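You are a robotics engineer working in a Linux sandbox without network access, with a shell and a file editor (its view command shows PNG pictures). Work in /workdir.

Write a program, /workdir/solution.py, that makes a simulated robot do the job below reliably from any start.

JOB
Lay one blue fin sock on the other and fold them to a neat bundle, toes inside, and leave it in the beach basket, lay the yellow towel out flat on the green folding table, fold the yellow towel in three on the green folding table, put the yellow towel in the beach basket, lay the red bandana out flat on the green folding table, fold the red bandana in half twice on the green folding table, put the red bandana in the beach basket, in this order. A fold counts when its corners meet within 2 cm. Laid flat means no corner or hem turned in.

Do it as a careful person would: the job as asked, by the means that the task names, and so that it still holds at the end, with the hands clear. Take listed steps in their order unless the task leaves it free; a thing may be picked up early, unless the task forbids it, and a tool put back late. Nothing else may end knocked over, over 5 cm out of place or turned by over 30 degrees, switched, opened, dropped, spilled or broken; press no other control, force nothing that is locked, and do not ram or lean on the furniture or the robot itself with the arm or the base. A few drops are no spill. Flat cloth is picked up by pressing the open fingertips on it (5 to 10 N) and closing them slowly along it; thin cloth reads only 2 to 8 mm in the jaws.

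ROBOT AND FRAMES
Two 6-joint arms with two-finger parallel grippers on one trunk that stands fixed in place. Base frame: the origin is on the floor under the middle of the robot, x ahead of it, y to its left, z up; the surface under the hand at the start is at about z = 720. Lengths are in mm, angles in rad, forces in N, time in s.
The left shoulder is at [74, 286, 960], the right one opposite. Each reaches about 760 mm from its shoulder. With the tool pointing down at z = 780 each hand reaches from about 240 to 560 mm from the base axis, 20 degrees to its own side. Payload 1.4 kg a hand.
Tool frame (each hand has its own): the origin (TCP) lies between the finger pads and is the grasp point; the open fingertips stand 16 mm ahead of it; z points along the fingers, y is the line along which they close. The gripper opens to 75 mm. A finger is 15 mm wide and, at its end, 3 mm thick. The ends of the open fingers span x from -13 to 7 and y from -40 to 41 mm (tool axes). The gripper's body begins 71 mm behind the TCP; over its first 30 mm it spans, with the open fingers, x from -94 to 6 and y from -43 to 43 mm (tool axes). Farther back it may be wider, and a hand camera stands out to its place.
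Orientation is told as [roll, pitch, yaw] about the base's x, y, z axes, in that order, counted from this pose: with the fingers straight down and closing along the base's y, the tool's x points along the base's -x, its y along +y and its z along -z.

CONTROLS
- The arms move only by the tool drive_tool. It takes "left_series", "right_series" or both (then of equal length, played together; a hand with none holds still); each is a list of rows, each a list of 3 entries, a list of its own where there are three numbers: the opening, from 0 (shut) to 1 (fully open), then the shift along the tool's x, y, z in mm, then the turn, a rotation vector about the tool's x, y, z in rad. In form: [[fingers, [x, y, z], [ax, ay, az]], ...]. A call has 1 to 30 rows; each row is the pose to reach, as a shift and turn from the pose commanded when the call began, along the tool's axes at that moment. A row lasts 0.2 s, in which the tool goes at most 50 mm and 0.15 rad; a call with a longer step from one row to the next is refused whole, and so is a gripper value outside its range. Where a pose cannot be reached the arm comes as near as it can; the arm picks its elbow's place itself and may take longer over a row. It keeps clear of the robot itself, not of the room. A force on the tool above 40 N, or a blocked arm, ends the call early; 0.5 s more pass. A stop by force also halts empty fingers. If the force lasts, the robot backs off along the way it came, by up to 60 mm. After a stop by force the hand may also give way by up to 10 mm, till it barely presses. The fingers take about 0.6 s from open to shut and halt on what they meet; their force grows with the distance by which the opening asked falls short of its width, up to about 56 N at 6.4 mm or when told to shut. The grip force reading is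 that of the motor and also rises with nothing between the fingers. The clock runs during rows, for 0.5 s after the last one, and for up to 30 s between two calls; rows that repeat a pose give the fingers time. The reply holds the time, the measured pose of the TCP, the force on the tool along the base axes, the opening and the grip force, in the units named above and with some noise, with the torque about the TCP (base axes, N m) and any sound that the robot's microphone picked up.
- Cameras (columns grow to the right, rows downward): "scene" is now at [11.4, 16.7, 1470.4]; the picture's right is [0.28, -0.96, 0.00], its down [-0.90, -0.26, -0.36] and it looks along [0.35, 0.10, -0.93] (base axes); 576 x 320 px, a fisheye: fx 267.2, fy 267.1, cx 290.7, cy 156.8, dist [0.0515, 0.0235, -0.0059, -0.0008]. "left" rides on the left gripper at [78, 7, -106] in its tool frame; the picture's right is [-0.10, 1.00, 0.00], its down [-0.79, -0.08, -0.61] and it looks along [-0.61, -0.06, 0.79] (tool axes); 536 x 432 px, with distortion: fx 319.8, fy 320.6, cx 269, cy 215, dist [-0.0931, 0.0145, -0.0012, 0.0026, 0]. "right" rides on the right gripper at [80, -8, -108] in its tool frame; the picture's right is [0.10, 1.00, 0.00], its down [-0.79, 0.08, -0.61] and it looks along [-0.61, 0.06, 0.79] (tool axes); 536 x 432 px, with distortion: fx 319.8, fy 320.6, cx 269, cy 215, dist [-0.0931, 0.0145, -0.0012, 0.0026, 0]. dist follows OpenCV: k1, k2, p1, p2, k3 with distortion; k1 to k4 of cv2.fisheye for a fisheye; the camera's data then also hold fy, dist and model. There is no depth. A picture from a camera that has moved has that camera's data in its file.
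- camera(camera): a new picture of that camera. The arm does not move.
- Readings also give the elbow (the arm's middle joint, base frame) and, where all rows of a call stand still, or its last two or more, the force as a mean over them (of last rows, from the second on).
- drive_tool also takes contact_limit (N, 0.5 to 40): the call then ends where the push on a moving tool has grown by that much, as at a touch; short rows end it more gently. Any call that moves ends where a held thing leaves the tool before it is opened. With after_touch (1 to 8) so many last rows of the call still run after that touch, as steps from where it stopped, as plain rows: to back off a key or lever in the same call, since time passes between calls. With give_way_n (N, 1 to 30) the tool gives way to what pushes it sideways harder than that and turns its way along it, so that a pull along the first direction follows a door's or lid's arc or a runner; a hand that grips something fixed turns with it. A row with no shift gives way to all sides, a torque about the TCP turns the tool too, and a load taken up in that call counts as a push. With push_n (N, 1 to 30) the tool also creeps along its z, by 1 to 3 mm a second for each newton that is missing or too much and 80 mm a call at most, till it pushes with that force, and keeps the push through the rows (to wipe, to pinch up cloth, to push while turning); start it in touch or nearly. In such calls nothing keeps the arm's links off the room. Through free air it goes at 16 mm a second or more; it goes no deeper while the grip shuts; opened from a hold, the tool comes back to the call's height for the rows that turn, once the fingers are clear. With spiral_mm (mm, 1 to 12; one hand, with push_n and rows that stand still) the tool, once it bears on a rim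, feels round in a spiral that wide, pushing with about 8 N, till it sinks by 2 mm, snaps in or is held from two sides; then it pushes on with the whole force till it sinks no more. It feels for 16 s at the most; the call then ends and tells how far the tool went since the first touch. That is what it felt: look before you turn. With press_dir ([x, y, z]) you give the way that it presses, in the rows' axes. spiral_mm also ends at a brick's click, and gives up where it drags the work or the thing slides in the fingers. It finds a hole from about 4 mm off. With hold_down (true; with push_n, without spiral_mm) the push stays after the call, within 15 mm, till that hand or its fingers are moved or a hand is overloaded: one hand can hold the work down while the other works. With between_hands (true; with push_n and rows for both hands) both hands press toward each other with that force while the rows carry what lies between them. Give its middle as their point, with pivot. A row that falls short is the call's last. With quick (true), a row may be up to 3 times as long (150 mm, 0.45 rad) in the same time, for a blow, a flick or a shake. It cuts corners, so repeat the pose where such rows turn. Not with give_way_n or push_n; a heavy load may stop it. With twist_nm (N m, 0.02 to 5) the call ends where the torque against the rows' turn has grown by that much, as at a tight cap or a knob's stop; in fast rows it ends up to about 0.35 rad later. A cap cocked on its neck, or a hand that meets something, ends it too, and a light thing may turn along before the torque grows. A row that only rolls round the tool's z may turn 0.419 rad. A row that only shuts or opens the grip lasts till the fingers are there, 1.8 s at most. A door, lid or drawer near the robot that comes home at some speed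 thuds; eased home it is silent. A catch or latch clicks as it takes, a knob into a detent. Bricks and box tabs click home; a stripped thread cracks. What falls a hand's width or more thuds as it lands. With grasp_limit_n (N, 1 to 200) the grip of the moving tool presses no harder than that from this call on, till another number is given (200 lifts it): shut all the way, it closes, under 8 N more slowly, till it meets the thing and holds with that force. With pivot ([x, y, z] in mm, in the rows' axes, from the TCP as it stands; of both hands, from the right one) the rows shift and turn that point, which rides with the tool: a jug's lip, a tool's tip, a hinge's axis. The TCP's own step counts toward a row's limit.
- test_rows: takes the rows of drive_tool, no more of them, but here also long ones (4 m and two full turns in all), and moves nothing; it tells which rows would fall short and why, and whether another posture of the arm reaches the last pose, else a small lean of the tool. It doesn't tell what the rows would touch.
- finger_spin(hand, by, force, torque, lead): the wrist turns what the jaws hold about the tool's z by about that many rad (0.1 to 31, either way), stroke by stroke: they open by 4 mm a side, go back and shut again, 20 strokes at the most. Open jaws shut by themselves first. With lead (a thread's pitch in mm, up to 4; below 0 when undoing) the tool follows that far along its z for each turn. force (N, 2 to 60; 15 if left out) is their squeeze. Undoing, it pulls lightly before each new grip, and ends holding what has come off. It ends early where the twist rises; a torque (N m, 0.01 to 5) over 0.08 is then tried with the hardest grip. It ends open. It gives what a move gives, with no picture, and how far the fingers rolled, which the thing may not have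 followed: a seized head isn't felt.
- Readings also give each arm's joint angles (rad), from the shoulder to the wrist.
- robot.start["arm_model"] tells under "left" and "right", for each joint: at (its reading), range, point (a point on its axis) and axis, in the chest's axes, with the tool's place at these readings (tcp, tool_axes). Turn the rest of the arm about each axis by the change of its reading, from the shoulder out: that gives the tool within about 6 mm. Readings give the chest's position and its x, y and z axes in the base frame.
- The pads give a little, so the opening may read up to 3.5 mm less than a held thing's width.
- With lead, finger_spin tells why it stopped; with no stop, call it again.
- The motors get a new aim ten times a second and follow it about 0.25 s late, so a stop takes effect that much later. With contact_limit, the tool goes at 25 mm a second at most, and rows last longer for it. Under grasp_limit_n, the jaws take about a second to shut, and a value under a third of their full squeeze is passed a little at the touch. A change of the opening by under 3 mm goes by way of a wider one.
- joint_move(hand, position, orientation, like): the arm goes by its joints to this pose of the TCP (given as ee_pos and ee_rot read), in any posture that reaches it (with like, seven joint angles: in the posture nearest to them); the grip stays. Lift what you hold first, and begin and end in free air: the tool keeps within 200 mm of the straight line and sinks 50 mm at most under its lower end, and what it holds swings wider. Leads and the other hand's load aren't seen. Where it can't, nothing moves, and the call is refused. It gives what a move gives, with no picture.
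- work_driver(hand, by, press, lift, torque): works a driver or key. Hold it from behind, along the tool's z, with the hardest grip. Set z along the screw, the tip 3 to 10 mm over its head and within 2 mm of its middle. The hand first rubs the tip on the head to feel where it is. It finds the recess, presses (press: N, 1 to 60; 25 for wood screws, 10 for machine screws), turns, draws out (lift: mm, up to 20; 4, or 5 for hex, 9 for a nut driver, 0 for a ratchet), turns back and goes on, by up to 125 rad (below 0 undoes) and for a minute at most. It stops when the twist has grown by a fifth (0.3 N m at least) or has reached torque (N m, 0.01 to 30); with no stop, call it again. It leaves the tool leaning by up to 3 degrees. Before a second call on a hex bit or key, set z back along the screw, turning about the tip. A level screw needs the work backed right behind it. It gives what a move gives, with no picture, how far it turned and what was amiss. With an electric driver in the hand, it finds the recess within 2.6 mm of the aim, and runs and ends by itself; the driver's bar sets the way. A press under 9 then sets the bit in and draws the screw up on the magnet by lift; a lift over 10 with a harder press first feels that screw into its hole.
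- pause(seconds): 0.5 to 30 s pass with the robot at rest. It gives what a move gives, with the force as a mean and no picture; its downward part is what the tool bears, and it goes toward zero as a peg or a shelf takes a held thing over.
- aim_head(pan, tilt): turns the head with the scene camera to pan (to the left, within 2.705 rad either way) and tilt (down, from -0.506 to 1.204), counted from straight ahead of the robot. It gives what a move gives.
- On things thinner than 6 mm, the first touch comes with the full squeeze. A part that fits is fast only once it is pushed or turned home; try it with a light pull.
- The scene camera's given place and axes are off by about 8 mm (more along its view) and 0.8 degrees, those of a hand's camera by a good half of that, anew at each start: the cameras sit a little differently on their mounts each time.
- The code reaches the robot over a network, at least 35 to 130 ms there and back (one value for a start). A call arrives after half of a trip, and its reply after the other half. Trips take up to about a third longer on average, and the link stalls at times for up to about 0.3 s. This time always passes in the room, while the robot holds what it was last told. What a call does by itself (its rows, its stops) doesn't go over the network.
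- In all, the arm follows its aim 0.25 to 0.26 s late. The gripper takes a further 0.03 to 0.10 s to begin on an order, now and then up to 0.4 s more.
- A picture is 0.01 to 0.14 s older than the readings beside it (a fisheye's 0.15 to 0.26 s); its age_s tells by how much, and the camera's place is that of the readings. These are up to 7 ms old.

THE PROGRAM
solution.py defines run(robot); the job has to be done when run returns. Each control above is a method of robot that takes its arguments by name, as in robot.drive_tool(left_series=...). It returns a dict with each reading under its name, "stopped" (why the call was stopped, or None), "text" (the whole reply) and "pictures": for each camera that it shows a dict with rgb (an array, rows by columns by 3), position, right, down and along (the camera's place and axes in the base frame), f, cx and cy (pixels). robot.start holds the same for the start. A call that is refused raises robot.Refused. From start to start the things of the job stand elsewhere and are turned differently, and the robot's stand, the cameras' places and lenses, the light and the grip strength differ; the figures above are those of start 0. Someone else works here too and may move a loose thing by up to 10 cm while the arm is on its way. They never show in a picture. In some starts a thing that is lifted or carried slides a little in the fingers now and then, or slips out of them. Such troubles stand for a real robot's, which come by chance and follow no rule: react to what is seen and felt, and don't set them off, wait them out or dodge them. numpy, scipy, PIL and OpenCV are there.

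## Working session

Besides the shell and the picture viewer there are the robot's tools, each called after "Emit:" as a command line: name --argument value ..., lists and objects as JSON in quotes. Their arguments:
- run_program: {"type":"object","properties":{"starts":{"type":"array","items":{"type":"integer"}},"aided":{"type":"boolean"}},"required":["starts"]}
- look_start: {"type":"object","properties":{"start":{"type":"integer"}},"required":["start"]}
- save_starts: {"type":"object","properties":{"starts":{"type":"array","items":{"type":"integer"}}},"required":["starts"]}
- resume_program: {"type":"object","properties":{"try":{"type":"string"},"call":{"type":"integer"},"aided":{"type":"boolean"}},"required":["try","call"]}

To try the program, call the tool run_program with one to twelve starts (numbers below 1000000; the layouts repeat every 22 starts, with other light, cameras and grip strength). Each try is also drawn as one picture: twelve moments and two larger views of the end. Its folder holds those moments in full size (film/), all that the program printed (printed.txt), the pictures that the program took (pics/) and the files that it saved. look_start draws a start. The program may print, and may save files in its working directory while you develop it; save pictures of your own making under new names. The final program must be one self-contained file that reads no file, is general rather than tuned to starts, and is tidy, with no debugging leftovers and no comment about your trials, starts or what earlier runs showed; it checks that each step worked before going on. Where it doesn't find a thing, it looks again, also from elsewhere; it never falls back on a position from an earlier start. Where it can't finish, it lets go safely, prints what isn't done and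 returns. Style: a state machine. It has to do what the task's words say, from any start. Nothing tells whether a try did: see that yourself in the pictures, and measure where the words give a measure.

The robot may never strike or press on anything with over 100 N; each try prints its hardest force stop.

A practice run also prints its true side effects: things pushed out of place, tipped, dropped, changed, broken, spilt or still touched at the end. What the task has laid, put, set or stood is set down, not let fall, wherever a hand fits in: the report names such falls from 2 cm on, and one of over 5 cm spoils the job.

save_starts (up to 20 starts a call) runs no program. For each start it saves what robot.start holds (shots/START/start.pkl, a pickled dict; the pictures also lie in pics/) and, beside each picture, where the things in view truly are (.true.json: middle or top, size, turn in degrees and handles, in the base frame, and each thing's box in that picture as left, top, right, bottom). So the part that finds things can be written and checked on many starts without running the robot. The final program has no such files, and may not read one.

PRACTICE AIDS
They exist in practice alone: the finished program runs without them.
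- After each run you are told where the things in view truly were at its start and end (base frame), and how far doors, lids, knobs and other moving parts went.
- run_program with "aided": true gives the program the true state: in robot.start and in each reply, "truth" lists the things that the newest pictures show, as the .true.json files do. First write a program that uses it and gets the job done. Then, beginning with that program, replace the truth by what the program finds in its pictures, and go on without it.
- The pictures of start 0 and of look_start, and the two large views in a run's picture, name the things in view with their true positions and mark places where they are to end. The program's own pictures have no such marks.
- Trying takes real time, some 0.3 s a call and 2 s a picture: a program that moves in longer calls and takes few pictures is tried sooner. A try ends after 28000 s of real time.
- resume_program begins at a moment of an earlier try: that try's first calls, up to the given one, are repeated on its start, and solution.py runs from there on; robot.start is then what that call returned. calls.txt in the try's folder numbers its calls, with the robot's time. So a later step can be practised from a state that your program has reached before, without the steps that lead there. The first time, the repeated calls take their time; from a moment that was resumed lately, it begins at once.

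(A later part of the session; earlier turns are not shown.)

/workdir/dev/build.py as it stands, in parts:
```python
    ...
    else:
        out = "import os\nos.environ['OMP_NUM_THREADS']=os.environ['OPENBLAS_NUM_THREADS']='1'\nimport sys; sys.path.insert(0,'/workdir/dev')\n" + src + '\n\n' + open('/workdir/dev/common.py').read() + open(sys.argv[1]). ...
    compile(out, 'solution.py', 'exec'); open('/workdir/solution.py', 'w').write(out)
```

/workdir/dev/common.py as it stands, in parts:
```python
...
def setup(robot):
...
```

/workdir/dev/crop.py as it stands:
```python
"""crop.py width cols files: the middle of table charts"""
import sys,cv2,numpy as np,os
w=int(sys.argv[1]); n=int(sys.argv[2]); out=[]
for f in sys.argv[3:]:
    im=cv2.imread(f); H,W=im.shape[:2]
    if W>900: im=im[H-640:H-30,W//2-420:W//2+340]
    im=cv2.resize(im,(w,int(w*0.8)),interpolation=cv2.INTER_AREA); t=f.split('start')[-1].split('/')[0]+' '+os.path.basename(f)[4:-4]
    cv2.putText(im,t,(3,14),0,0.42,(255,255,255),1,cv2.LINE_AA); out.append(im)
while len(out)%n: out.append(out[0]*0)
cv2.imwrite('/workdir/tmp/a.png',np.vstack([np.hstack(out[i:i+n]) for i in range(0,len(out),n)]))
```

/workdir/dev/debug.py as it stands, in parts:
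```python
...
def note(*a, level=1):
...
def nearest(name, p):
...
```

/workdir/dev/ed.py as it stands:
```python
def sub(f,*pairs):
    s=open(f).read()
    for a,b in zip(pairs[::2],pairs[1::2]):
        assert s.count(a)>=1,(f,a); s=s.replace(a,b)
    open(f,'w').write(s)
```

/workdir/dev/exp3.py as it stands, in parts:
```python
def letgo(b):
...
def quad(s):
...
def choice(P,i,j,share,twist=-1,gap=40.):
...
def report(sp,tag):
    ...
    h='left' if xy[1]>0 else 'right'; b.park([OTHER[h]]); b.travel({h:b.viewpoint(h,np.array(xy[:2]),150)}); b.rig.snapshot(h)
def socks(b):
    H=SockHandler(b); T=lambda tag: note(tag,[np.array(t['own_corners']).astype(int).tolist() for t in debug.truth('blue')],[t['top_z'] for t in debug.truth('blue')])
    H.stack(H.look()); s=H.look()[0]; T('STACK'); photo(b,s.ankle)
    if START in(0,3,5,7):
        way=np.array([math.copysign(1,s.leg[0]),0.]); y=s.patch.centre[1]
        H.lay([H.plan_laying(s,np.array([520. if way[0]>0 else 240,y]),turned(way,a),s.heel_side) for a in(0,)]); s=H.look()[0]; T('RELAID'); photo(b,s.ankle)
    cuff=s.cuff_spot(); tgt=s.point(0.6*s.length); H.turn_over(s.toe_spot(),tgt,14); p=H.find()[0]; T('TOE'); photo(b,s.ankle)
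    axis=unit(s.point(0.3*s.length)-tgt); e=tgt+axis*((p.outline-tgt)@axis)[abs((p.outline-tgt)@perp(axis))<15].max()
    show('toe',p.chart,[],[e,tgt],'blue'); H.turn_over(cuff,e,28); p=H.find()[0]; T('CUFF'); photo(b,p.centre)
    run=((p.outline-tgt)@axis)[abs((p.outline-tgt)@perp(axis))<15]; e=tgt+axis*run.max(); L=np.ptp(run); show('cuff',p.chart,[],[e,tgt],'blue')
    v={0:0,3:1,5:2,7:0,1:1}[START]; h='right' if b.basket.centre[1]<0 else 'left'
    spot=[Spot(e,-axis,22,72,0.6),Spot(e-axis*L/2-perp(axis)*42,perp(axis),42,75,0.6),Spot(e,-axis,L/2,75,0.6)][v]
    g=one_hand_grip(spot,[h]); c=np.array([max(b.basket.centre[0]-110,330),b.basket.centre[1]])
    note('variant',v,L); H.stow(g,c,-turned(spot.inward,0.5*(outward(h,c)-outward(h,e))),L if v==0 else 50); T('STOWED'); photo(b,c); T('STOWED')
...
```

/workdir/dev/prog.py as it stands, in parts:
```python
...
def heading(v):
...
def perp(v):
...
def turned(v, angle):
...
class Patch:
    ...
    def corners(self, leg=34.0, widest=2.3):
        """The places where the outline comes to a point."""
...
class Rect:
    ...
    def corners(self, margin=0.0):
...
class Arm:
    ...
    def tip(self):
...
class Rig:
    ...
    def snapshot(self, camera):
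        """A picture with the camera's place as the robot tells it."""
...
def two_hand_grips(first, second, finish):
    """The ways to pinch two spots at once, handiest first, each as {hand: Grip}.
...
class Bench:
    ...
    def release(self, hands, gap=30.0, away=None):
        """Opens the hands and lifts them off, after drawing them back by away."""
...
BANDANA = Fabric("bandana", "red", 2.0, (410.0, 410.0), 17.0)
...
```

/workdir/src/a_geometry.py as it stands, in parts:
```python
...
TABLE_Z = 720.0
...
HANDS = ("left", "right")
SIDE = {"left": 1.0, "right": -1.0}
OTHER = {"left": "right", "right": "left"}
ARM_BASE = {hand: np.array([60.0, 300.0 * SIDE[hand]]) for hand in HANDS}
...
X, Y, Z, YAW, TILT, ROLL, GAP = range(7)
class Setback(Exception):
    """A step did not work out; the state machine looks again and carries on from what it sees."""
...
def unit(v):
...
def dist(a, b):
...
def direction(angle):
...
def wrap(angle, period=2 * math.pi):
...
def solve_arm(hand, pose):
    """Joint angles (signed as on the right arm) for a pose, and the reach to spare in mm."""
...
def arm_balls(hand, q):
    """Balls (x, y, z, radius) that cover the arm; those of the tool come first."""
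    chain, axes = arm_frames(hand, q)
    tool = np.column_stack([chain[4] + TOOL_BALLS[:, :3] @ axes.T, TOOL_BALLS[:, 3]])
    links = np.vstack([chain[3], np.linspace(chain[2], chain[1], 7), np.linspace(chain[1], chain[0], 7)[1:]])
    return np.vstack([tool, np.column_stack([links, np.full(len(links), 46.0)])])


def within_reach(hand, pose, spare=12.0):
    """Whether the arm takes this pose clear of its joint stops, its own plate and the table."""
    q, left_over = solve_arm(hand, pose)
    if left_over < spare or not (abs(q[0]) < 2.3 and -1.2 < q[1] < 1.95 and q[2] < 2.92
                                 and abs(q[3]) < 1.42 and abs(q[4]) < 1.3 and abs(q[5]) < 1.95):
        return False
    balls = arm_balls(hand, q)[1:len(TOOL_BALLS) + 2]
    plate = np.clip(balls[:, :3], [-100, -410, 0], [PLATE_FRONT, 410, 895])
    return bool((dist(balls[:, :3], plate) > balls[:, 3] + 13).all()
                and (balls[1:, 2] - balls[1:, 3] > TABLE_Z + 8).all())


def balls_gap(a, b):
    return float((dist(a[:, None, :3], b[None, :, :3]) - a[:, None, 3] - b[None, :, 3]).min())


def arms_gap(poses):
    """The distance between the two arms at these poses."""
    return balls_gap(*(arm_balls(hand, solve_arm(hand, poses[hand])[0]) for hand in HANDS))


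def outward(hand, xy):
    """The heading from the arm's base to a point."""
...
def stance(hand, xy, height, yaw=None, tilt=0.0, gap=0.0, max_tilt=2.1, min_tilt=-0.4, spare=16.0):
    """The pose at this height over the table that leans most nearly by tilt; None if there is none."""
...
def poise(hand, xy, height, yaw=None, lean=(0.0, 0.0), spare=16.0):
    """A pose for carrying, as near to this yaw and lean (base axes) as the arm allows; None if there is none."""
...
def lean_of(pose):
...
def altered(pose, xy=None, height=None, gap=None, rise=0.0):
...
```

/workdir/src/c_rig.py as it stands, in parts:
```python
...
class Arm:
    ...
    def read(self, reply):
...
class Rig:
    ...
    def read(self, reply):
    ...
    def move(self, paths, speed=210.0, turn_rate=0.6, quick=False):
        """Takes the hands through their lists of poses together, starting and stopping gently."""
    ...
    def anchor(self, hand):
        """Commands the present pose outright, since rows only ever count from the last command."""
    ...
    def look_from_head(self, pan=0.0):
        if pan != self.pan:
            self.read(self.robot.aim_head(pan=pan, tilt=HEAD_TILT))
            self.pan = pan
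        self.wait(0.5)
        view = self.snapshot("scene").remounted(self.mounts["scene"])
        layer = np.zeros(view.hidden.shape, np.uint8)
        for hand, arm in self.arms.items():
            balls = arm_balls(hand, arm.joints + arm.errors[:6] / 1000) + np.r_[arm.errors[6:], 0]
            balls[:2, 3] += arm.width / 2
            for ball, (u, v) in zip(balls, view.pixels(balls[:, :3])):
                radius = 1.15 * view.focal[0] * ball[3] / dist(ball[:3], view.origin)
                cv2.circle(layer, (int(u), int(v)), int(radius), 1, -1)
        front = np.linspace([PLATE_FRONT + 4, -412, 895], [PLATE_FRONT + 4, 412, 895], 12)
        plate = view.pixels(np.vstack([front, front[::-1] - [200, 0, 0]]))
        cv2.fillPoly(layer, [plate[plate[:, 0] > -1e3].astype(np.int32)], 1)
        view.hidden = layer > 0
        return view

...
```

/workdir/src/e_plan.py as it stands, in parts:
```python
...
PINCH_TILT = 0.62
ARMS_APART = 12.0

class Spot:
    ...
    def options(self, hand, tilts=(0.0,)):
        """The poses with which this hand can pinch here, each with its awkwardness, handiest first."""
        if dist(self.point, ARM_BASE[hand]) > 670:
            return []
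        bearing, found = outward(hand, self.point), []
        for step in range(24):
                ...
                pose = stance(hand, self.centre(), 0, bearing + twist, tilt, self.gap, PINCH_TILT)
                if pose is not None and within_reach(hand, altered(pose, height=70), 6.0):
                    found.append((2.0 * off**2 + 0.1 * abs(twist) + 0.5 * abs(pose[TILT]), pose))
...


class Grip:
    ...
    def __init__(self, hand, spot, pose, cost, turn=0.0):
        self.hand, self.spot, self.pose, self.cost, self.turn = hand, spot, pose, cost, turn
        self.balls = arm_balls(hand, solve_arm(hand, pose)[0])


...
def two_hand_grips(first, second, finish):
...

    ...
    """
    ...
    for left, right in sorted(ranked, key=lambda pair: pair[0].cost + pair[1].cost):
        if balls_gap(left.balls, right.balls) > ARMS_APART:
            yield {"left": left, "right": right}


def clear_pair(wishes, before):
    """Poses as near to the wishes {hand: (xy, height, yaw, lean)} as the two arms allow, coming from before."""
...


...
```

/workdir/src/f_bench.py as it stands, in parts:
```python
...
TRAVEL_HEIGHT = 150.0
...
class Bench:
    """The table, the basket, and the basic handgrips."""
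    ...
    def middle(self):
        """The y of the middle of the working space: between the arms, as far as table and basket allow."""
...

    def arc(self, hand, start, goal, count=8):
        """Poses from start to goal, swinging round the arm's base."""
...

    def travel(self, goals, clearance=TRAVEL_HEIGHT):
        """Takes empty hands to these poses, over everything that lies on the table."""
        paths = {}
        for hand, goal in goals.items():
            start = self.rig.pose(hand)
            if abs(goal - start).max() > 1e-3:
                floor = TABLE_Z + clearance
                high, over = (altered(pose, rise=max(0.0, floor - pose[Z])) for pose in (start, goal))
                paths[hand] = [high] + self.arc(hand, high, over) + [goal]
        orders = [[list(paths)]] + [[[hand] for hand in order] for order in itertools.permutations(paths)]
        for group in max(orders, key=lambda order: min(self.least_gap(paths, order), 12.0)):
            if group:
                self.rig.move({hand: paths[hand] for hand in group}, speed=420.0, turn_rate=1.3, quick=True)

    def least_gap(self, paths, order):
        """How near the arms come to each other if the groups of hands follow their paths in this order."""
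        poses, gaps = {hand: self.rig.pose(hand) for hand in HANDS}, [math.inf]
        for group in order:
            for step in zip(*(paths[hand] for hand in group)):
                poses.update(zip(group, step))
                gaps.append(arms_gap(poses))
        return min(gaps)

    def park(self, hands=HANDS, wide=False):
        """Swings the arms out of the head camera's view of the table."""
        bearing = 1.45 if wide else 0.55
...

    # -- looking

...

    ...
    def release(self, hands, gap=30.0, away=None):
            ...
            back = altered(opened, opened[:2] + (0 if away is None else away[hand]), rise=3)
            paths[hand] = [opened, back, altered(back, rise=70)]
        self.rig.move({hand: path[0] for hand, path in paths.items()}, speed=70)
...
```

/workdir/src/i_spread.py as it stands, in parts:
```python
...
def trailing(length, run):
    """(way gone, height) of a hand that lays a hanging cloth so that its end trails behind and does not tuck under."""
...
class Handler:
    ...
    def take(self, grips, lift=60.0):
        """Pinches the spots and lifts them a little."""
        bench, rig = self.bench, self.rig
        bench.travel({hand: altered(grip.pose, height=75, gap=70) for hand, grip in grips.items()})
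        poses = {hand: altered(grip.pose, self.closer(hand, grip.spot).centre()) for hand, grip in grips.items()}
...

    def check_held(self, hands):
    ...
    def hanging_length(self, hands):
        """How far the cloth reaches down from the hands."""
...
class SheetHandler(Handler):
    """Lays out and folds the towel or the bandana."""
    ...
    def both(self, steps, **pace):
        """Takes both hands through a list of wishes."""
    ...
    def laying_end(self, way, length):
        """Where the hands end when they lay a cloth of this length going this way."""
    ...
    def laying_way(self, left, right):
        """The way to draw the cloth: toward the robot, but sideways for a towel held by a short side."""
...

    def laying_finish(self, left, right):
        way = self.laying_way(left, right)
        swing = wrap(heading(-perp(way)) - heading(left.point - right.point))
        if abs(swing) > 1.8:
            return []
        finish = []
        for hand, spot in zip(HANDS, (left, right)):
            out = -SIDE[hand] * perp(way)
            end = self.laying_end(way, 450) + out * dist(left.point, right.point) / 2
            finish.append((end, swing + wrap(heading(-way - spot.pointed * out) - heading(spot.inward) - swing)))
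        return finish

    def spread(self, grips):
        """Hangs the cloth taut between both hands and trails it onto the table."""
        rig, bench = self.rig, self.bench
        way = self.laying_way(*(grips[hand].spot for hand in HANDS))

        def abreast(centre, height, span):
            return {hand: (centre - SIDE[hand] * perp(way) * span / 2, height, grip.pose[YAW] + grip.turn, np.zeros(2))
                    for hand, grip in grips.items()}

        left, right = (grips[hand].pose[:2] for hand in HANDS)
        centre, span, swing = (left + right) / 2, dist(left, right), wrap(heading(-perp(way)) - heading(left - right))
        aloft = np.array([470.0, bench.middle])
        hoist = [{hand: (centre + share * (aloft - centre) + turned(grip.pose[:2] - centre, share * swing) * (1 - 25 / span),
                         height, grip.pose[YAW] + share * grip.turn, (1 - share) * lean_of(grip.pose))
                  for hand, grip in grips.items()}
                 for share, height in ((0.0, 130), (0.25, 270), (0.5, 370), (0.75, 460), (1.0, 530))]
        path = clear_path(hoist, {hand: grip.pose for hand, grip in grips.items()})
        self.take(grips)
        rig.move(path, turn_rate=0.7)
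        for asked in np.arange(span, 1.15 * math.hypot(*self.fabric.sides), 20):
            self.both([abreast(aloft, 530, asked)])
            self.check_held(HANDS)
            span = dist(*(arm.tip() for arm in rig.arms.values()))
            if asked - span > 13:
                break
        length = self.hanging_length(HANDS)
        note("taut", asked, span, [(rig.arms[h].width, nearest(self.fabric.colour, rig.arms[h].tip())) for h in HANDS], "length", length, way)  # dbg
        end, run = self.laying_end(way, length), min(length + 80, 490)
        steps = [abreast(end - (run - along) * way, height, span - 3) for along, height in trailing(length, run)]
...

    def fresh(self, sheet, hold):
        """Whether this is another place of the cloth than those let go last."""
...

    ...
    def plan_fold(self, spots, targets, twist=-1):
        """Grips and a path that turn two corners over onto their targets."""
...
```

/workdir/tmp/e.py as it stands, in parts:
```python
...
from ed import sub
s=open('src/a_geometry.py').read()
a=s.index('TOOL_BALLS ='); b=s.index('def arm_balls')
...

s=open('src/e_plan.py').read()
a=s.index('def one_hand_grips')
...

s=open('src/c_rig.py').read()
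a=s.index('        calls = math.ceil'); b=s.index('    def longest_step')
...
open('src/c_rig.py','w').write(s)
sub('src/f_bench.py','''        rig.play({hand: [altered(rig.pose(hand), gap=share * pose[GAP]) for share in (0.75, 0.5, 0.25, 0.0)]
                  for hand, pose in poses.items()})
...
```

View /workdir/tmp/a.png

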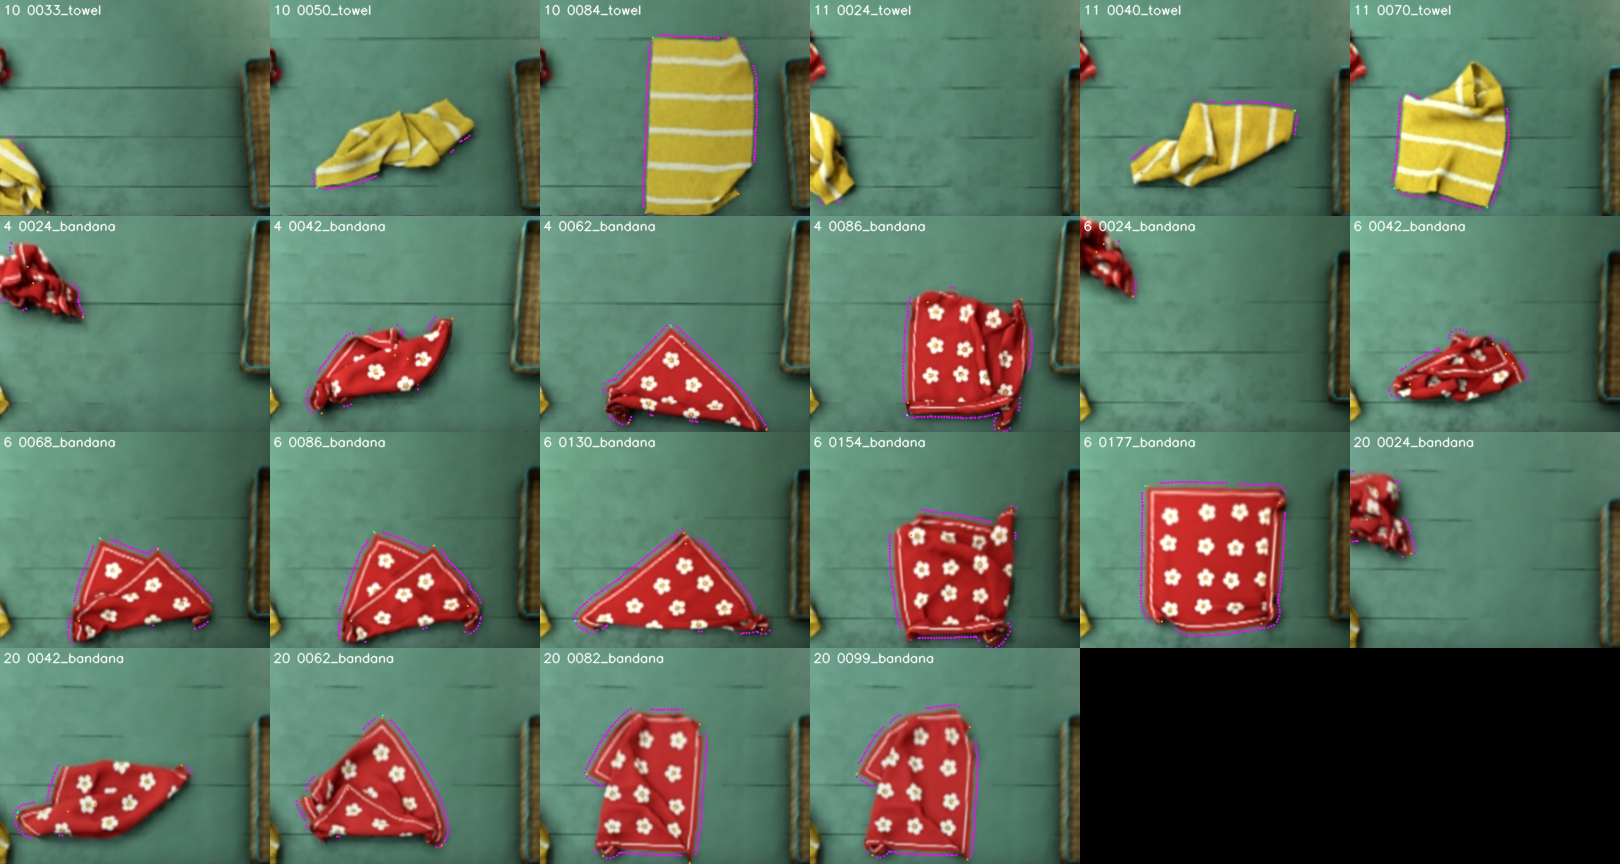

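```bash
cd /workdir && python3 - <<'E'
import sys; sys.path.insert(0,'dev')
from ed import sub
import re
sub('src/a_geometry.py','np.full(len(links), 46.0)','np.full(len(links), 54.0)','''    return bool((dist(balls[:, :3], plate) > balls[:, 3] + 13).all()''','''    return bool((dist(balls[:, :3], plate) > np.minimum(balls[:, 3], 46) + 13).all()''',
'''    return float((dist(a[:, None, :3], b[None, :, :3]) - a[:, None, 3] - b[None, :, 3]).min())''',
'''    """The least distance between two sets of balls, or between each two of two rows of such sets."""
    a, b = a[..., :, None, :], b[..., None, :, :]
    return (dist(a[..., :3], b[..., :3]) - a[..., 3] - b[..., 3]).min((-1, -2))


def pose_balls(hand, pose):
    return arm_balls(hand, solve_arm(hand, pose)[0])''','arm_balls(hand, solve_arm(hand, poses[hand])[0])','pose_balls(hand, poses[hand])')
sub('src/c_rig.py','radius = 1.15 * view.focal[0] * ball[3]','radius = 1.15 * view.focal[0] * min(ball[3], 46)')
s=open('src/f_bench.py').read()
a=s.index('    def arc(self'); b=s.index('    # -- looking')
s=s[:a]+'''    def travel(self, goals, clearance=TRAVEL_HEIGHT):
        """Takes empty hands to these poses, over everything that lies on the table and clear of each other."""
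        starts = {hand: self.rig.pose(hand) for hand in HANDS}
        for paths in plan_travel(starts, {**starts, **goals}, clearance):
            self.rig.move(paths, speed=420.0, turn_rate=1.3, quick=True)

    def roomy(self, hand, pose):
        """Whether the arm keeps to the room over the table, or to the robot's own width."""
        reach = 560.0 if self.table is None else max(560.0, (SIDE[hand] * self.table.corners()[:, 1]).max() + 25)
        balls = pose_balls(hand, pose)
        return (SIDE[hand] * balls[:, 1] + balls[:, 3]).max() < reach

    def parking(self, hand, bearing):
        """The arm drawn in, and swung outward by up to this angle."""
        poses = [stance(hand, ARM_BASE[hand] + 270 * direction(angle * SIDE[hand]), 215, gap=50)
                 for angle in np.arange(bearing, min(bearing, 0.3) - 0.05, -0.1)]
        return next((pose for pose in poses if self.roomy(hand, pose)), poses[-1])

    def park(self, hands=HANDS, wide=False):
        """Swings the arms out of the head camera's view of the table's middle."""
        self.travel({hand: self.parking(hand, 1.2 if wide else 0.55) for hand in hands})
        for hand in hands:
            self.rig.anchor(hand)

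'''+s[b:]
open('src/f_bench.py','w').write(s)
s=open('src/e_plan.py').read()
a=s.index('def clear_pair')
s=s[:a]+'''def carrying_options(hand, wishes):
    """The poses in which a hand can meet its wish (xy, height, yaw, lean), with their awkwardness."""
    xy, height, yaw, lean = wishes[hand]
    inward, onward = unit(wishes[OTHER[hand]][0] - xy), direction(outward(hand, xy))
    leans = (lean, lean + 0.35 * inward, lean + 0.45 * onward, lean + 0.9 * onward, lean + 0.5 * (inward + onward))
    poses = [poise(hand, xy, height, yaw + twist, trial) for twist in (0.0, -0.4, 0.4, -0.9, 0.9) for trial in leans]
    return [pose for pose in poses if pose is not None]


def passable(before, after):
    """Whether the arms keep clear of each other from one pair of poses to the next."""
    return all(arms_gap({hand: before[hand] + share * (after[hand] - before[hand]) for hand in HANDS}) > ARMS_APART - 5
               for share in (1.0, 0.5, 0.25, 0.75))


def clear_path(steps, start):
    """The paths {hand: poses} on which both hands follow a list of wishes {hand: (xy, height, yaw, lean)}."""
    pairs = [start] + [{hand: poise(hand, *wishes[hand]) for hand in HANDS} for wishes in steps]
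    if any(pose is None for pair in pairs for pose in pair.values()):
        raise Setback("a part of the way is out of reach")
    if not all(map(passable, pairs, pairs[1:])):
        pairs = dodging_path(steps, start)
    return {hand: [pair[hand] for pair in pairs[1:]] for hand in HANDS}


def dodging_path(steps, start, beam=6):
    """Pairs of poses that meet the wishes' places, the hands turning and leaning out of each other's way."""
    def strain(pose, yaw, lean):
        return (pose[YAW] - yaw)**2 + dist(lean_of(pose), lean)**2

    trails = [(0.0, [start])]
    for wishes in steps:
        options = [carrying_options(hand, wishes) for hand in HANDS]
        left, right = (np.array([pose_balls(hand, pose) for pose in poses]) for hand, poses in zip(HANDS, options))
        gaps = balls_gap(left[:, None], right[None])
        costs = np.array([cost + np.add.outer(*([strain(pose, *wishes[hand][2:])
                                                 + strain(pose, trail[-1][hand][YAW], lean_of(trail[-1][hand]))
                                                 for pose in poses] for hand, poses in zip(HANDS, options)))
                          for cost, trail in trails]) + np.clip(40 - gaps, 0, None) / 40
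        longer = {}
        for t, i, j in zip(*np.unravel_index(np.argsort(costs, axis=None), costs.shape)):
            pair = {"left": options[0][i], "right": options[1][j]}
            if len(longer) < beam and gaps[i, j] > ARMS_APART and (i, j) not in longer and passable(trails[t][1][-1], pair):
                longer[i, j] = costs[t, i, j], trails[t][1] + [pair]
        if not longer:
            raise Setback("the two hands cannot go this way together")
        trails = list(longer.values())
    return trails[0][1]


def swing_path(hand, start, goal, clearance, lead):
    """Poses from start to goal: up, round the arm's base and down; lead tells how far the swing runs ahead of the reach."""
    high, over = (altered(pose, rise=max(0.0, TABLE_Z + clearance - pose[Z])) for pose in (start, goal))
    first, last = (np.array([dist(pose[:2], ARM_BASE[hand]), outward(hand, pose), pose[Z],
                             wrap(pose[YAW] - outward(hand, pose)), *pose[TILT:]]) for pose in (high, over))
    midway = (first + last) / 2 + lead * (last - first) * [-0.5, 0.5, 0, 0, -0.5, -0.5, 0]
    marks = np.vstack([np.linspace(first, midway, 7), np.linspace(midway, last, 7)[1:]])
    poses = [np.array([*(ARM_BASE[hand] + radius * direction(bearing)), z, bearing + twist, *rest])
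             for radius, bearing, z, twist, *rest in marks]
    eased = [poise(hand, pose[:2], pose[Z] - TABLE_Z, pose[YAW], lean_of(pose), 6.0) for pose in poses]
    return [start] + [pose if ease is None else altered(ease, gap=pose[GAP]) for pose, ease in zip(poses, eased)] + [goal]


def plan_travel(starts, goals, clearance):
    """The moves, each as {hand: poses}, that take the hands to their goals together or in turn."""
    moving = [hand for hand in HANDS if abs(goals[hand] - starts[hand]).max() > 1e-3]
    best = (math.inf, [])
    for height in (clearance, 80.0):
        options = [[swing_path(hand, starts[hand], goals[hand], height, lead) for lead in (0, 1, -1)]
                   if hand in moving else [[starts[hand]]] for hand in HANDS]
        options = [[(path, np.array([pose_balls(hand, pose) for pose in path])) for path in paths]
                   for hand, paths in zip(HANDS, options)]
        for order in ([HANDS], [["left"], ["right"]], [["right"], ["left"]]):
            for (left_path, left), (right_path, right) in itertools.product(*options):
                if len(order) == 1:
                    gaps = balls_gap(left, right)
                else:
                    left_first = order[0] == ["left"]
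                    gaps = np.r_[balls_gap(left, right[left_first - 1]), balls_gap(left[-left_first], right)]
                risk = (np.clip(ARMS_APART + 15 - gaps, 0, None)**2).sum() + 300 * (height < clearance)
                if risk < best[0]:
                    paths = {"left": left_path[1:], "right": right_path[1:]}
                    best = risk, [{hand: paths[hand] for hand in group if hand in moving} for group in order]
        if best[0] < 300:
            break
    return [paths for paths in best[1] if paths]
'''
s=s.replace('self.balls = arm_balls(hand, solve_arm(hand, pose)[0])','self.balls = np.array([pose_balls(hand, altered(pose, height=height)) for height in (0, HOVER)])').replace('balls_gap(left.balls, right.balls) >','balls_gap(left.balls, right.balls).min() >').replace('ARMS_APART = 12.0','ARMS_APART = 14.0\nHOVER = 60.0').replace('height=70), 6.0','height=HOVER), 6.0')
open('src/e_plan.py','w').write(s)
sub('src/i_spread.py','height=75, gap=70','height=HOVER, gap=70')
sub('src/f_bench.py','altered(back, rise=70)','altered(back, rise=40)')
E
cat > tmp/t3.py <<'E'
import sys,time; sys.path.insert(0,'/workdir/dev')
from off import *
exec(open('dev/exp3.py').read())
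b=Bench(None); H=SheetHandler(b,BANDANA); P={h:b.parking(h,0.55) for h in HANDS}; print(P)
R=lambda x0,x1,y0,y1: np.array([[x0,y0],[x1,y0],[x1,y1],[x0,y1]],float)
def tg(a,c):
    cur=dict(a); g=[]; M=plan_travel(a,c,150)
    for m in M:
        for st in zip(*m.values()): cur.update(zip(m,st)); g.append(arms_gap(cur))
    return len(M),round(min(g))
for q,i,j,sh in ((R(258,665,-205,205),1,2,1),(R(258,463,-205,205),2,3,1),(R(258,463,-255,155),2,3,1),(R(258,537,-245,245),2,3,.66),(R(288,567,-245,245),2,3,.66)):
  for tw in(-1,0,1):
    t=time.time(); p=H.plan_fold(*choice(q,i,j,sh,tw)); print(tw,round(time.time()-t,1),p and [np.r_[g.pose[[0,1,3,4]],g.pose[3]+g.turn,p[1][h][-1][3:6]].round(1).tolist() for h,g in p[0].items()],p and (tg(P,{h:altered(g.pose,height=60) for h,g in p[0].items()}),tg({h:altered(p[1][h][-1],rise=40) for h in HANDS},P),round(time.time()-t,1)))
E
python3 dev/build.py dev/exp3.py && python3 tmp/t3.py
```

```text
{'left': array([290.18, 441.13, 935.  ,   0.55,   0.  ,   0.  ,  50.  ]), 'right': array([ 290.18, -441.13,  935.  ,   -0.55,    0.  ,    0.  ,   50.  ])}
-1 0.0 [[648.0, 188.0, -0.8, 0.6, -2.4, -2.3, 0.0, -0.1], [648.0, -188.0, 0.8, 0.6, 2.4, 2.3, 0.0, 0.1]] ((1, 244), (1, 130), 0.1)
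0 0.0 [[648.0, 188.0, -0.8, 0.6, -0.8, -0.8, 0.0, 0.0], [648.0, -188.0, 0.8, 0.6, 0.8, 0.8, 0.0, 0.0]] ((1, 244), (1, 140), 0.1)
1 0.0 [[648.0, 188.0, -0.8, 0.6, 0.8, 0.8, 0.0, -0.0], [648.0, -188.0, 0.8, 0.6, -0.8, -0.8, 0.0, 0.0]] ((1, 244), (1, 210), 0.1)
-1 0.5 [[446.0, 188.0, -0.8, 0.0, 0.8, 0.9, -0.4, -0.3], [275.0, 188.0, 1.0, 0.4, -0.5, -0.9, 0.0, 0.3]] ((2, 18), (1, 39), 0.6)
0 0.5 [[446.0, 188.0, -0.8, 0.0, -0.8, -0.8, 0.6, -0.3], [275.0, 188.0, 1.0, 0.4, 1.0, 1.0, 0.2, -0.3]] ((2, 18), (1, 53), 0.6)
1 0.5 [[446.0, 188.0, -0.8, 0.0, -2.4, -2.0, 0.6, 0.2], [275.0, 188.0, 1.0, 0.4, 2.6, 2.2, 0.0, 0.0]] ((2, 18), (2, 43), 0.6)
-1 0.5 [[446.0, 138.0, -0.8, 0.0, 0.8, 0.4, -0.1, -0.8], [275.0, 138.0, 1.0, 0.4, -0.5, -0.9, 0.1, 0.3]] ((2, 18), (1, 31), 0.6)
0 0.5 [[446.0, 138.0, -0.8, 0.0, -0.8, -0.8, 0.8, -0.4], [275.0, 138.0, 1.0, 0.4, 1.0, 1.0, 0.2, -0.3]] ((2, 18), (1, 47), 0.6)
1 0.5 [[446.0, 138.0, -1.0, 0.4, -2.6, -1.7, 0.7, 0.3], [275.0, 138.0, 0.8, 0.3, 2.4, 2.0, -0.1, -0.1]] ((2, 15), (1, 31), 0.6)
-1 0.5 [[520.0, 228.0, -0.8, 0.4, 0.8, 1.2, -0.1, -0.2], [275.0, 228.0, 1.0, 0.4, -0.5, -0.5, 0.0, 0.0]] ((2, 22), (1, 42), 0.6)
0 0.5 [[520.0, 228.0, -0.8, 0.4, -0.8, -0.8, 0.4, 0.1], [275.0, 228.0, 1.0, 0.4, 1.0, 1.0, 0.2, -0.3]] ((2, 22), (1, 42), 0.6)
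1 0.5 [[520.0, 228.0, -0.8, 0.4, -2.4, -2.4, 0.3, 0.3], [275.0, 228.0, 1.0, 0.4, 2.6, 2.2, -0.0, 0.1]] ((2, 22), (2, 46), 0.6)
-1 0.5 [[550.0, 228.0, -0.8, 0.4, 0.8, 0.8, 0.1, -0.4], [305.0, 228.0, 0.8, 0.5, -0.8, -0.8, 0.2, 0.2]] ((2, 28), (1, 41), 0.5)
0 0.5 [[550.0, 228.0, -0.8, 0.4, -0.8, -0.8, 0.6, 0.1], [305.0, 228.0, 0.8, 0.5, 0.8, 0.8, 0.2, -0.2]] ((2, 28), (1, 33), 0.6)
1 0.5 [[550.0, 228.0, -0.8, 0.4, -2.4, -2.4, 0.2, 0.4], [305.0, 228.0, 0.8, 0.5, 2.4, 2.4, -0.2, -0.1]] ((2, 28), (1, 34), 0.5)
```

```bash
cd /workdir && sed -n 174,179p runs/012_start6/calls.txt | cut -c1-100; sed -n 82,85p runs/012_start10/calls.txt | cut -c1-100; python3 - <<'E'
import sys; sys.path.insert(0,'dev')
from ed import sub
s=open('src/i_spread.py').read()
a=s.index('    def laying_finish'); b=s.index('    def fresh')
s=s[:a]+'''    def laying_finish(self, left, right):
        way = self.laying_way(left, right)
        swing = wrap(heading(-perp(way)) - heading(left.point - right.point))
        if abs(swing) > 1.8:
            return []
        return [(self.aloft() - SIDE[hand] * perp(way) * dist(left.point, right.point) / 2,
                 swing + wrap(heading(way) - heading(spot.inward) - swing, math.pi))
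                for hand, spot in zip(HANDS, (left, right))]

    def aloft(self):
        return np.array([470.0, self.bench.middle])

    def spread(self, grips, brush=35.0, speed=170.0, slack=3.0):
        """Hangs the cloth taut between both hands and trails it onto the table."""
        rig, bench, aloft = self.rig, self.bench, self.aloft()
        way = self.laying_way(*(grips[hand].spot for hand in HANDS))
        splay = {hand: -SIDE[hand] * math.pi / 4 * grip.spot.pointed for hand, grip in grips.items()}

        def abreast(centre, height, span):
            return {hand: (centre - SIDE[hand] * perp(way) * span / 2, height,
                           grip.pose[YAW] + grip.turn + splay[hand] * (height < 60), np.zeros(2))
                    for hand, grip in grips.items()}

        left, right = (grips[hand].pose[:2] for hand in HANDS)
        centre, span, swing = (left + right) / 2, dist(left, right), wrap(heading(-perp(way)) - heading(left - right))
        hoist = [{hand: (centre + share * (aloft - centre) + turned(grip.pose[:2] - centre, share * swing) * (1 - 25 / span),
                         height, grip.pose[YAW] + share * grip.turn, (1 - share) * lean_of(grip.pose))
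                  for hand, grip in grips.items()}
                 for share, height in ((0.0, HOVER), (0.12, 150), (0.3, 270), (0.55, 370), (0.8, 460), (1.0, 530))]
        path = clear_path(hoist, {hand: grip.pose for hand, grip in grips.items()})
        self.take(grips, lift=0.0)
        rig.move(path, turn_rate=0.7)
        for asked in np.arange(span - 10, 1.15 * math.hypot(*self.fabric.sides), 20):
            self.both([abreast(aloft, 530, asked)])
            self.check_held(HANDS)
            span = dist(*(arm.tip() for arm in rig.arms.values()))
            if asked - span > 13:
                break
        length = self.hanging_length(HANDS)
        note("taut", asked, span, [(rig.arms[h].width, nearest(self.fabric.colour, rig.arms[h].tip())) for h in HANDS], "length", length, way)  # dbg
        end, run = self.laying_end(way, length), min(length + 130, 490)
        steps = [abreast(end - (run - along) * way, height, span - slack) for along, height in trailing(length, run)]
        self.both(steps[:1])
        self.both(steps[1:], speed=speed, quick=speed > 240, turn_rate=speed / 250)
        note("laid", [rig.pose(h)[[0, 1, 3, 4, 5]] for h in HANDS], [round(g.pose[YAW] + g.turn, 2) for g in grips.values()], level=2)  # dbg
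        self.last_holds = [rig.pose(hand)[:2] for hand in HANDS]
        rig.snapshot("left"); rig.snapshot("right")  # dbg
        bench.release(HANDS, away={hand: brush * turned(way, splay[hand]) * (turned(grip.spot.inward, grip.turn) @ way > 0)
                                   for hand, grip in grips.items()})
        rig.snapshot("left"); rig.snapshot("right")  # dbg

'''+s[b:]
open('src/i_spread.py','w').write(s)
s=open('dev/exp3.py').read()
a=s.index('def socks(b)')
open('dev/common.py','a').write(s[:a]); open('dev/exp3.py','w').write(s[a:])
E
sed -i "s#exec(open('dev/exp3.py').read())#exec(open('dev/common.py').read())#" tmp/t3.py
cat > dev/exp4.py <<'E'
def experiment(robot):
    b=setup(robot); rig=b.rig; sp=SheetHandler(b,BANDANA)
    for kw in (dict(brush=35),dict(brush=0),dict(brush=35,slack=20),dict(brush=35,speed=550)):
        s=report(sp,'FOLD'); Q=quad(s)
        try:
            spots=choice(Q,1,2,1)[0]
            for p in spots: p.slack=0.8
            sp.spread(next(two_hand_grips(*spots,sp.laying_finish)),**kw)
        except Setback as e: note('SETBACK',e); letgo(b)
    report(sp,'FOLD')
E
python3 dev/build.py dev/exp4.py
```

```text
174 323.7 s drive_tool
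175 327.6 s drive_tool
176 328.6 s pause
177 328.6 s camera
178 331.6 s drive_tool
179 334.2 s drive_tool
82 157.9 s aim_head
83 158.9 s pause
84 159.0 s camera
85 163.1 s drive_tool
```

Emit:
resume_program --try "012_start6" --call 176 --aided true

```text
start 6: the program ran to its end; ended at 499 s after 119 calls; force stops 0; side effects: bandana is still touched; picture: runs/013_start6/film.png
truly, at the start (base frame, mm): beach basket top [477.0, -447.0, 724.0], turned -92.0 degrees; blue fin sock middle [380.0, 26.0, 723.0], its own corners (two of the hem, then the upper outer ends) [[229.0, 134.0, 726.0], [343.0, -50.0, 722.0], [566.0, -33.0, 723.0], [556.0, 42.0, 726.0]], the middle of its top edge [359.0, 47.0, 722.0], 100% lying open; blue fin sock middle [375.0, -151.0, 723.0], its own corners (two of the hem, then the upper outer ends) [[254.0, -9.0, 726.0], [320.0, -215.0, 722.0], [541.0, -253.0, 723.0], [549.0, -178.0, 726.0]], the middle of its top edge [359.0, -125.0, 722.0], 100% lying open; yellow towel middle [391.0, 384.0, 742.0], its own corners [[342.0, 403.0, 723.0], [410.0, 524.0, 723.0], [455.0, 465.0, 731.0], [322.0, 236.0, 734.0]], 25% lying open; green folding table top [500.0, -40.0, 720.0], turned -90.0 degrees; red bandana middle [680.0, 348.0, 756.0], its own corners [[709.0, 350.0, 721.0], [583.0, 249.0, 729.0], [731.0, 330.0, 728.0], [754.0, 475.0, 721.0]], 13% lying open
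truly, at the end (base frame, mm): yellow towel middle [298.0, 487.0, 747.0], its own corners [[265.0, 568.0, 723.0], [297.0, 561.0, 669.0], [313.0, 572.0, 781.0], [235.0, 393.0, 723.0]], 19% lying open; green folding table top [500.0, -40.0, 720.0], turned -90.0 degrees; red bandana middle [417.0, -24.0, 723.0], its own corners [[616.0, 183.0, 725.0], [246.0, 141.0, 738.0], [263.0, -166.0, 750.0], [609.0, -223.0, 737.0]], 88% lying open; beach basket middle [475.0, -449.0, 740.0], turned -91.0 degrees
```

```bash
cd /workdir; R=$(ls -d runs/* | tail -1); grep -v -E "anchor|  width|pinch" $R/log.txt | W=220 dev/lg; ls $R/pics/*.png | wc -l; ls $R/pics/*.png | xargs -n1 basename | tr '\n' ' '
```

```text
[6 333s] FOLD open 0.86 flat False [0.12 0.6 0.3 0.46] [377 385 280 347] [418 396] 0.91 [[658 207 721] [275 166 721] [268 -114 724] [610 -166 750]]
[14 352s] PINCH bandana 0.00 [True 0.0 0.6 0.0 #0:26 True 0.0 0.5 2.6 #3:45]
[19 358s] PINCH bandana 16.00 [True 0.0 0.6 1.8 #0:32]
[23 364s] taut 341.47 314.82 [1.8 #0:30 2.5 #3:42] length 432.00 [-1 0]
[29 379s] TEXT ["left hand out of reach approached as far as the arm can: row 3 row 3: the arm would meet the robots body; short by 14.0 mm and 0.0 rad"]
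[29 379s] SETBACK a move fell short: out of reach
[43 393s] FOLD open 0.73 flat False [0.14 0.72 0.09] [275 332 330 367] [371 385] 0.91 [[243 117 746] [566 189 721] [548 -141 721] [181 -150 721]]
[51 402s] PINCH bandana 0.00 [True 0.0 0.2 2.2 #1:6 True 0.0 0.3 0.0 #2:19]
[54 408s] PINCH bandana 16.00 [True 0.0 0.3 1.8 #2:28]
[61 417s] taut 352.71 326.08 [1.9 #1:12 1.7 #2:27] length 456.00 [-1 0]
[62 420s] SETBACK a part of the way is out of reach
[68 430s] FOLD open 0.42 flat False [0.05 0.05 0.03 0.15 0.16] [374 123 304 109] [234 390] 0.82 [[659 196 722] [546 149 734] [507 -152 725] [613 -175 721]]
[76 439s] PINCH bandana 0.00 [True 0.0 0.6 0.0 #0:46 True 0.0 0.4 3.1 #3:16]
[81 446s] PINCH bandana 16.00 [True 0.0 0.6 1.9 #0:33]
[88 454s] taut 383.17 369.22 [1.9 #0:22 2.9 #3:18] length 376.00 [-1 0]
[94 464s] TEXT ["left hand out of reach approached as far as the arm can: row 3 row 3: the arm would meet the robots body; short by 5.0 mm and 0.0 rad"]
[94 464s] SETBACK a move fell short: out of reach
[99 470s] FOLD open 0.78 flat False [0.46 0.54 0.1 0.16] [378 305 318 309] [373 402] 0.92 [[308 190 729] [612 165 723] [579 -151 726] [273 -186 748]]
[107 480s] PINCH bandana 0.00 [True 0.0 0.4 2.1 #1:3 True 0.0 0.3 1.9 #2:9]
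[112 486s] taut 330.82 304.69 [2.1 #1:7 1.9 #2:13] length 412.00 [-1 0]
[118 498s] TEXT ["left hand out of reach approached as far as the arm can: row 3 row 3: the arm would meet the robots body; short by 15.0 mm and 0.0 rad"]
[118 498s] SETBACK a move fell short: out of reach
[119 499s] TEXT ["left hand out of reach approached as far as the arm can: row 1 row 1: the arm would meet the robots body; short by 35.0 mm and 0.0 rad" "right hand out of reach approached as far as the arm can: row 1 r
[119 499s] | | File "solution.py" line 1041 in travel | self.rig.movepaths speed=420.0 turn_rate=1.3 quick=True | | File "solution.py" line 600 in move | self.play{hand: [poses[hand][i] for i in part] for hand in poses} 
[119 499s] real 1303.35
25
215_scene.png 217_left.png 218_right.png 233_scene.png 236_left.png 237_right.png 245_scene.png 248_scene.png 251_scene.png 254_scene.png 256_left.png 257_right.png 273_scene.png 280_scene.png 282_left.png 283_right.png 301_scene.png 304_left.png 305_right.png 312_scene.png 314_left.png 315_right.png 325_scene.png 328_left.png 329_right.png 
```

```bash
cd /workdir && R=runs/013_start6; python3 dev/crop.py 400 4 $R/dbg/*bandana*; cp tmp/a.png tmp/b.png; python3 dev/sheet.py 400 4 $R/pics/{217,218,236,237,304,305,314,315,328,329,325}_*.png $R/film/11*; python3 -c "
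import cv2,numpy as np; cv2.imwrite('tmp/a.png',np.vstack([cv2.imread('tmp/b.png'),cv2.imread('tmp/a.png')]))"
```

```text
(no output)
```

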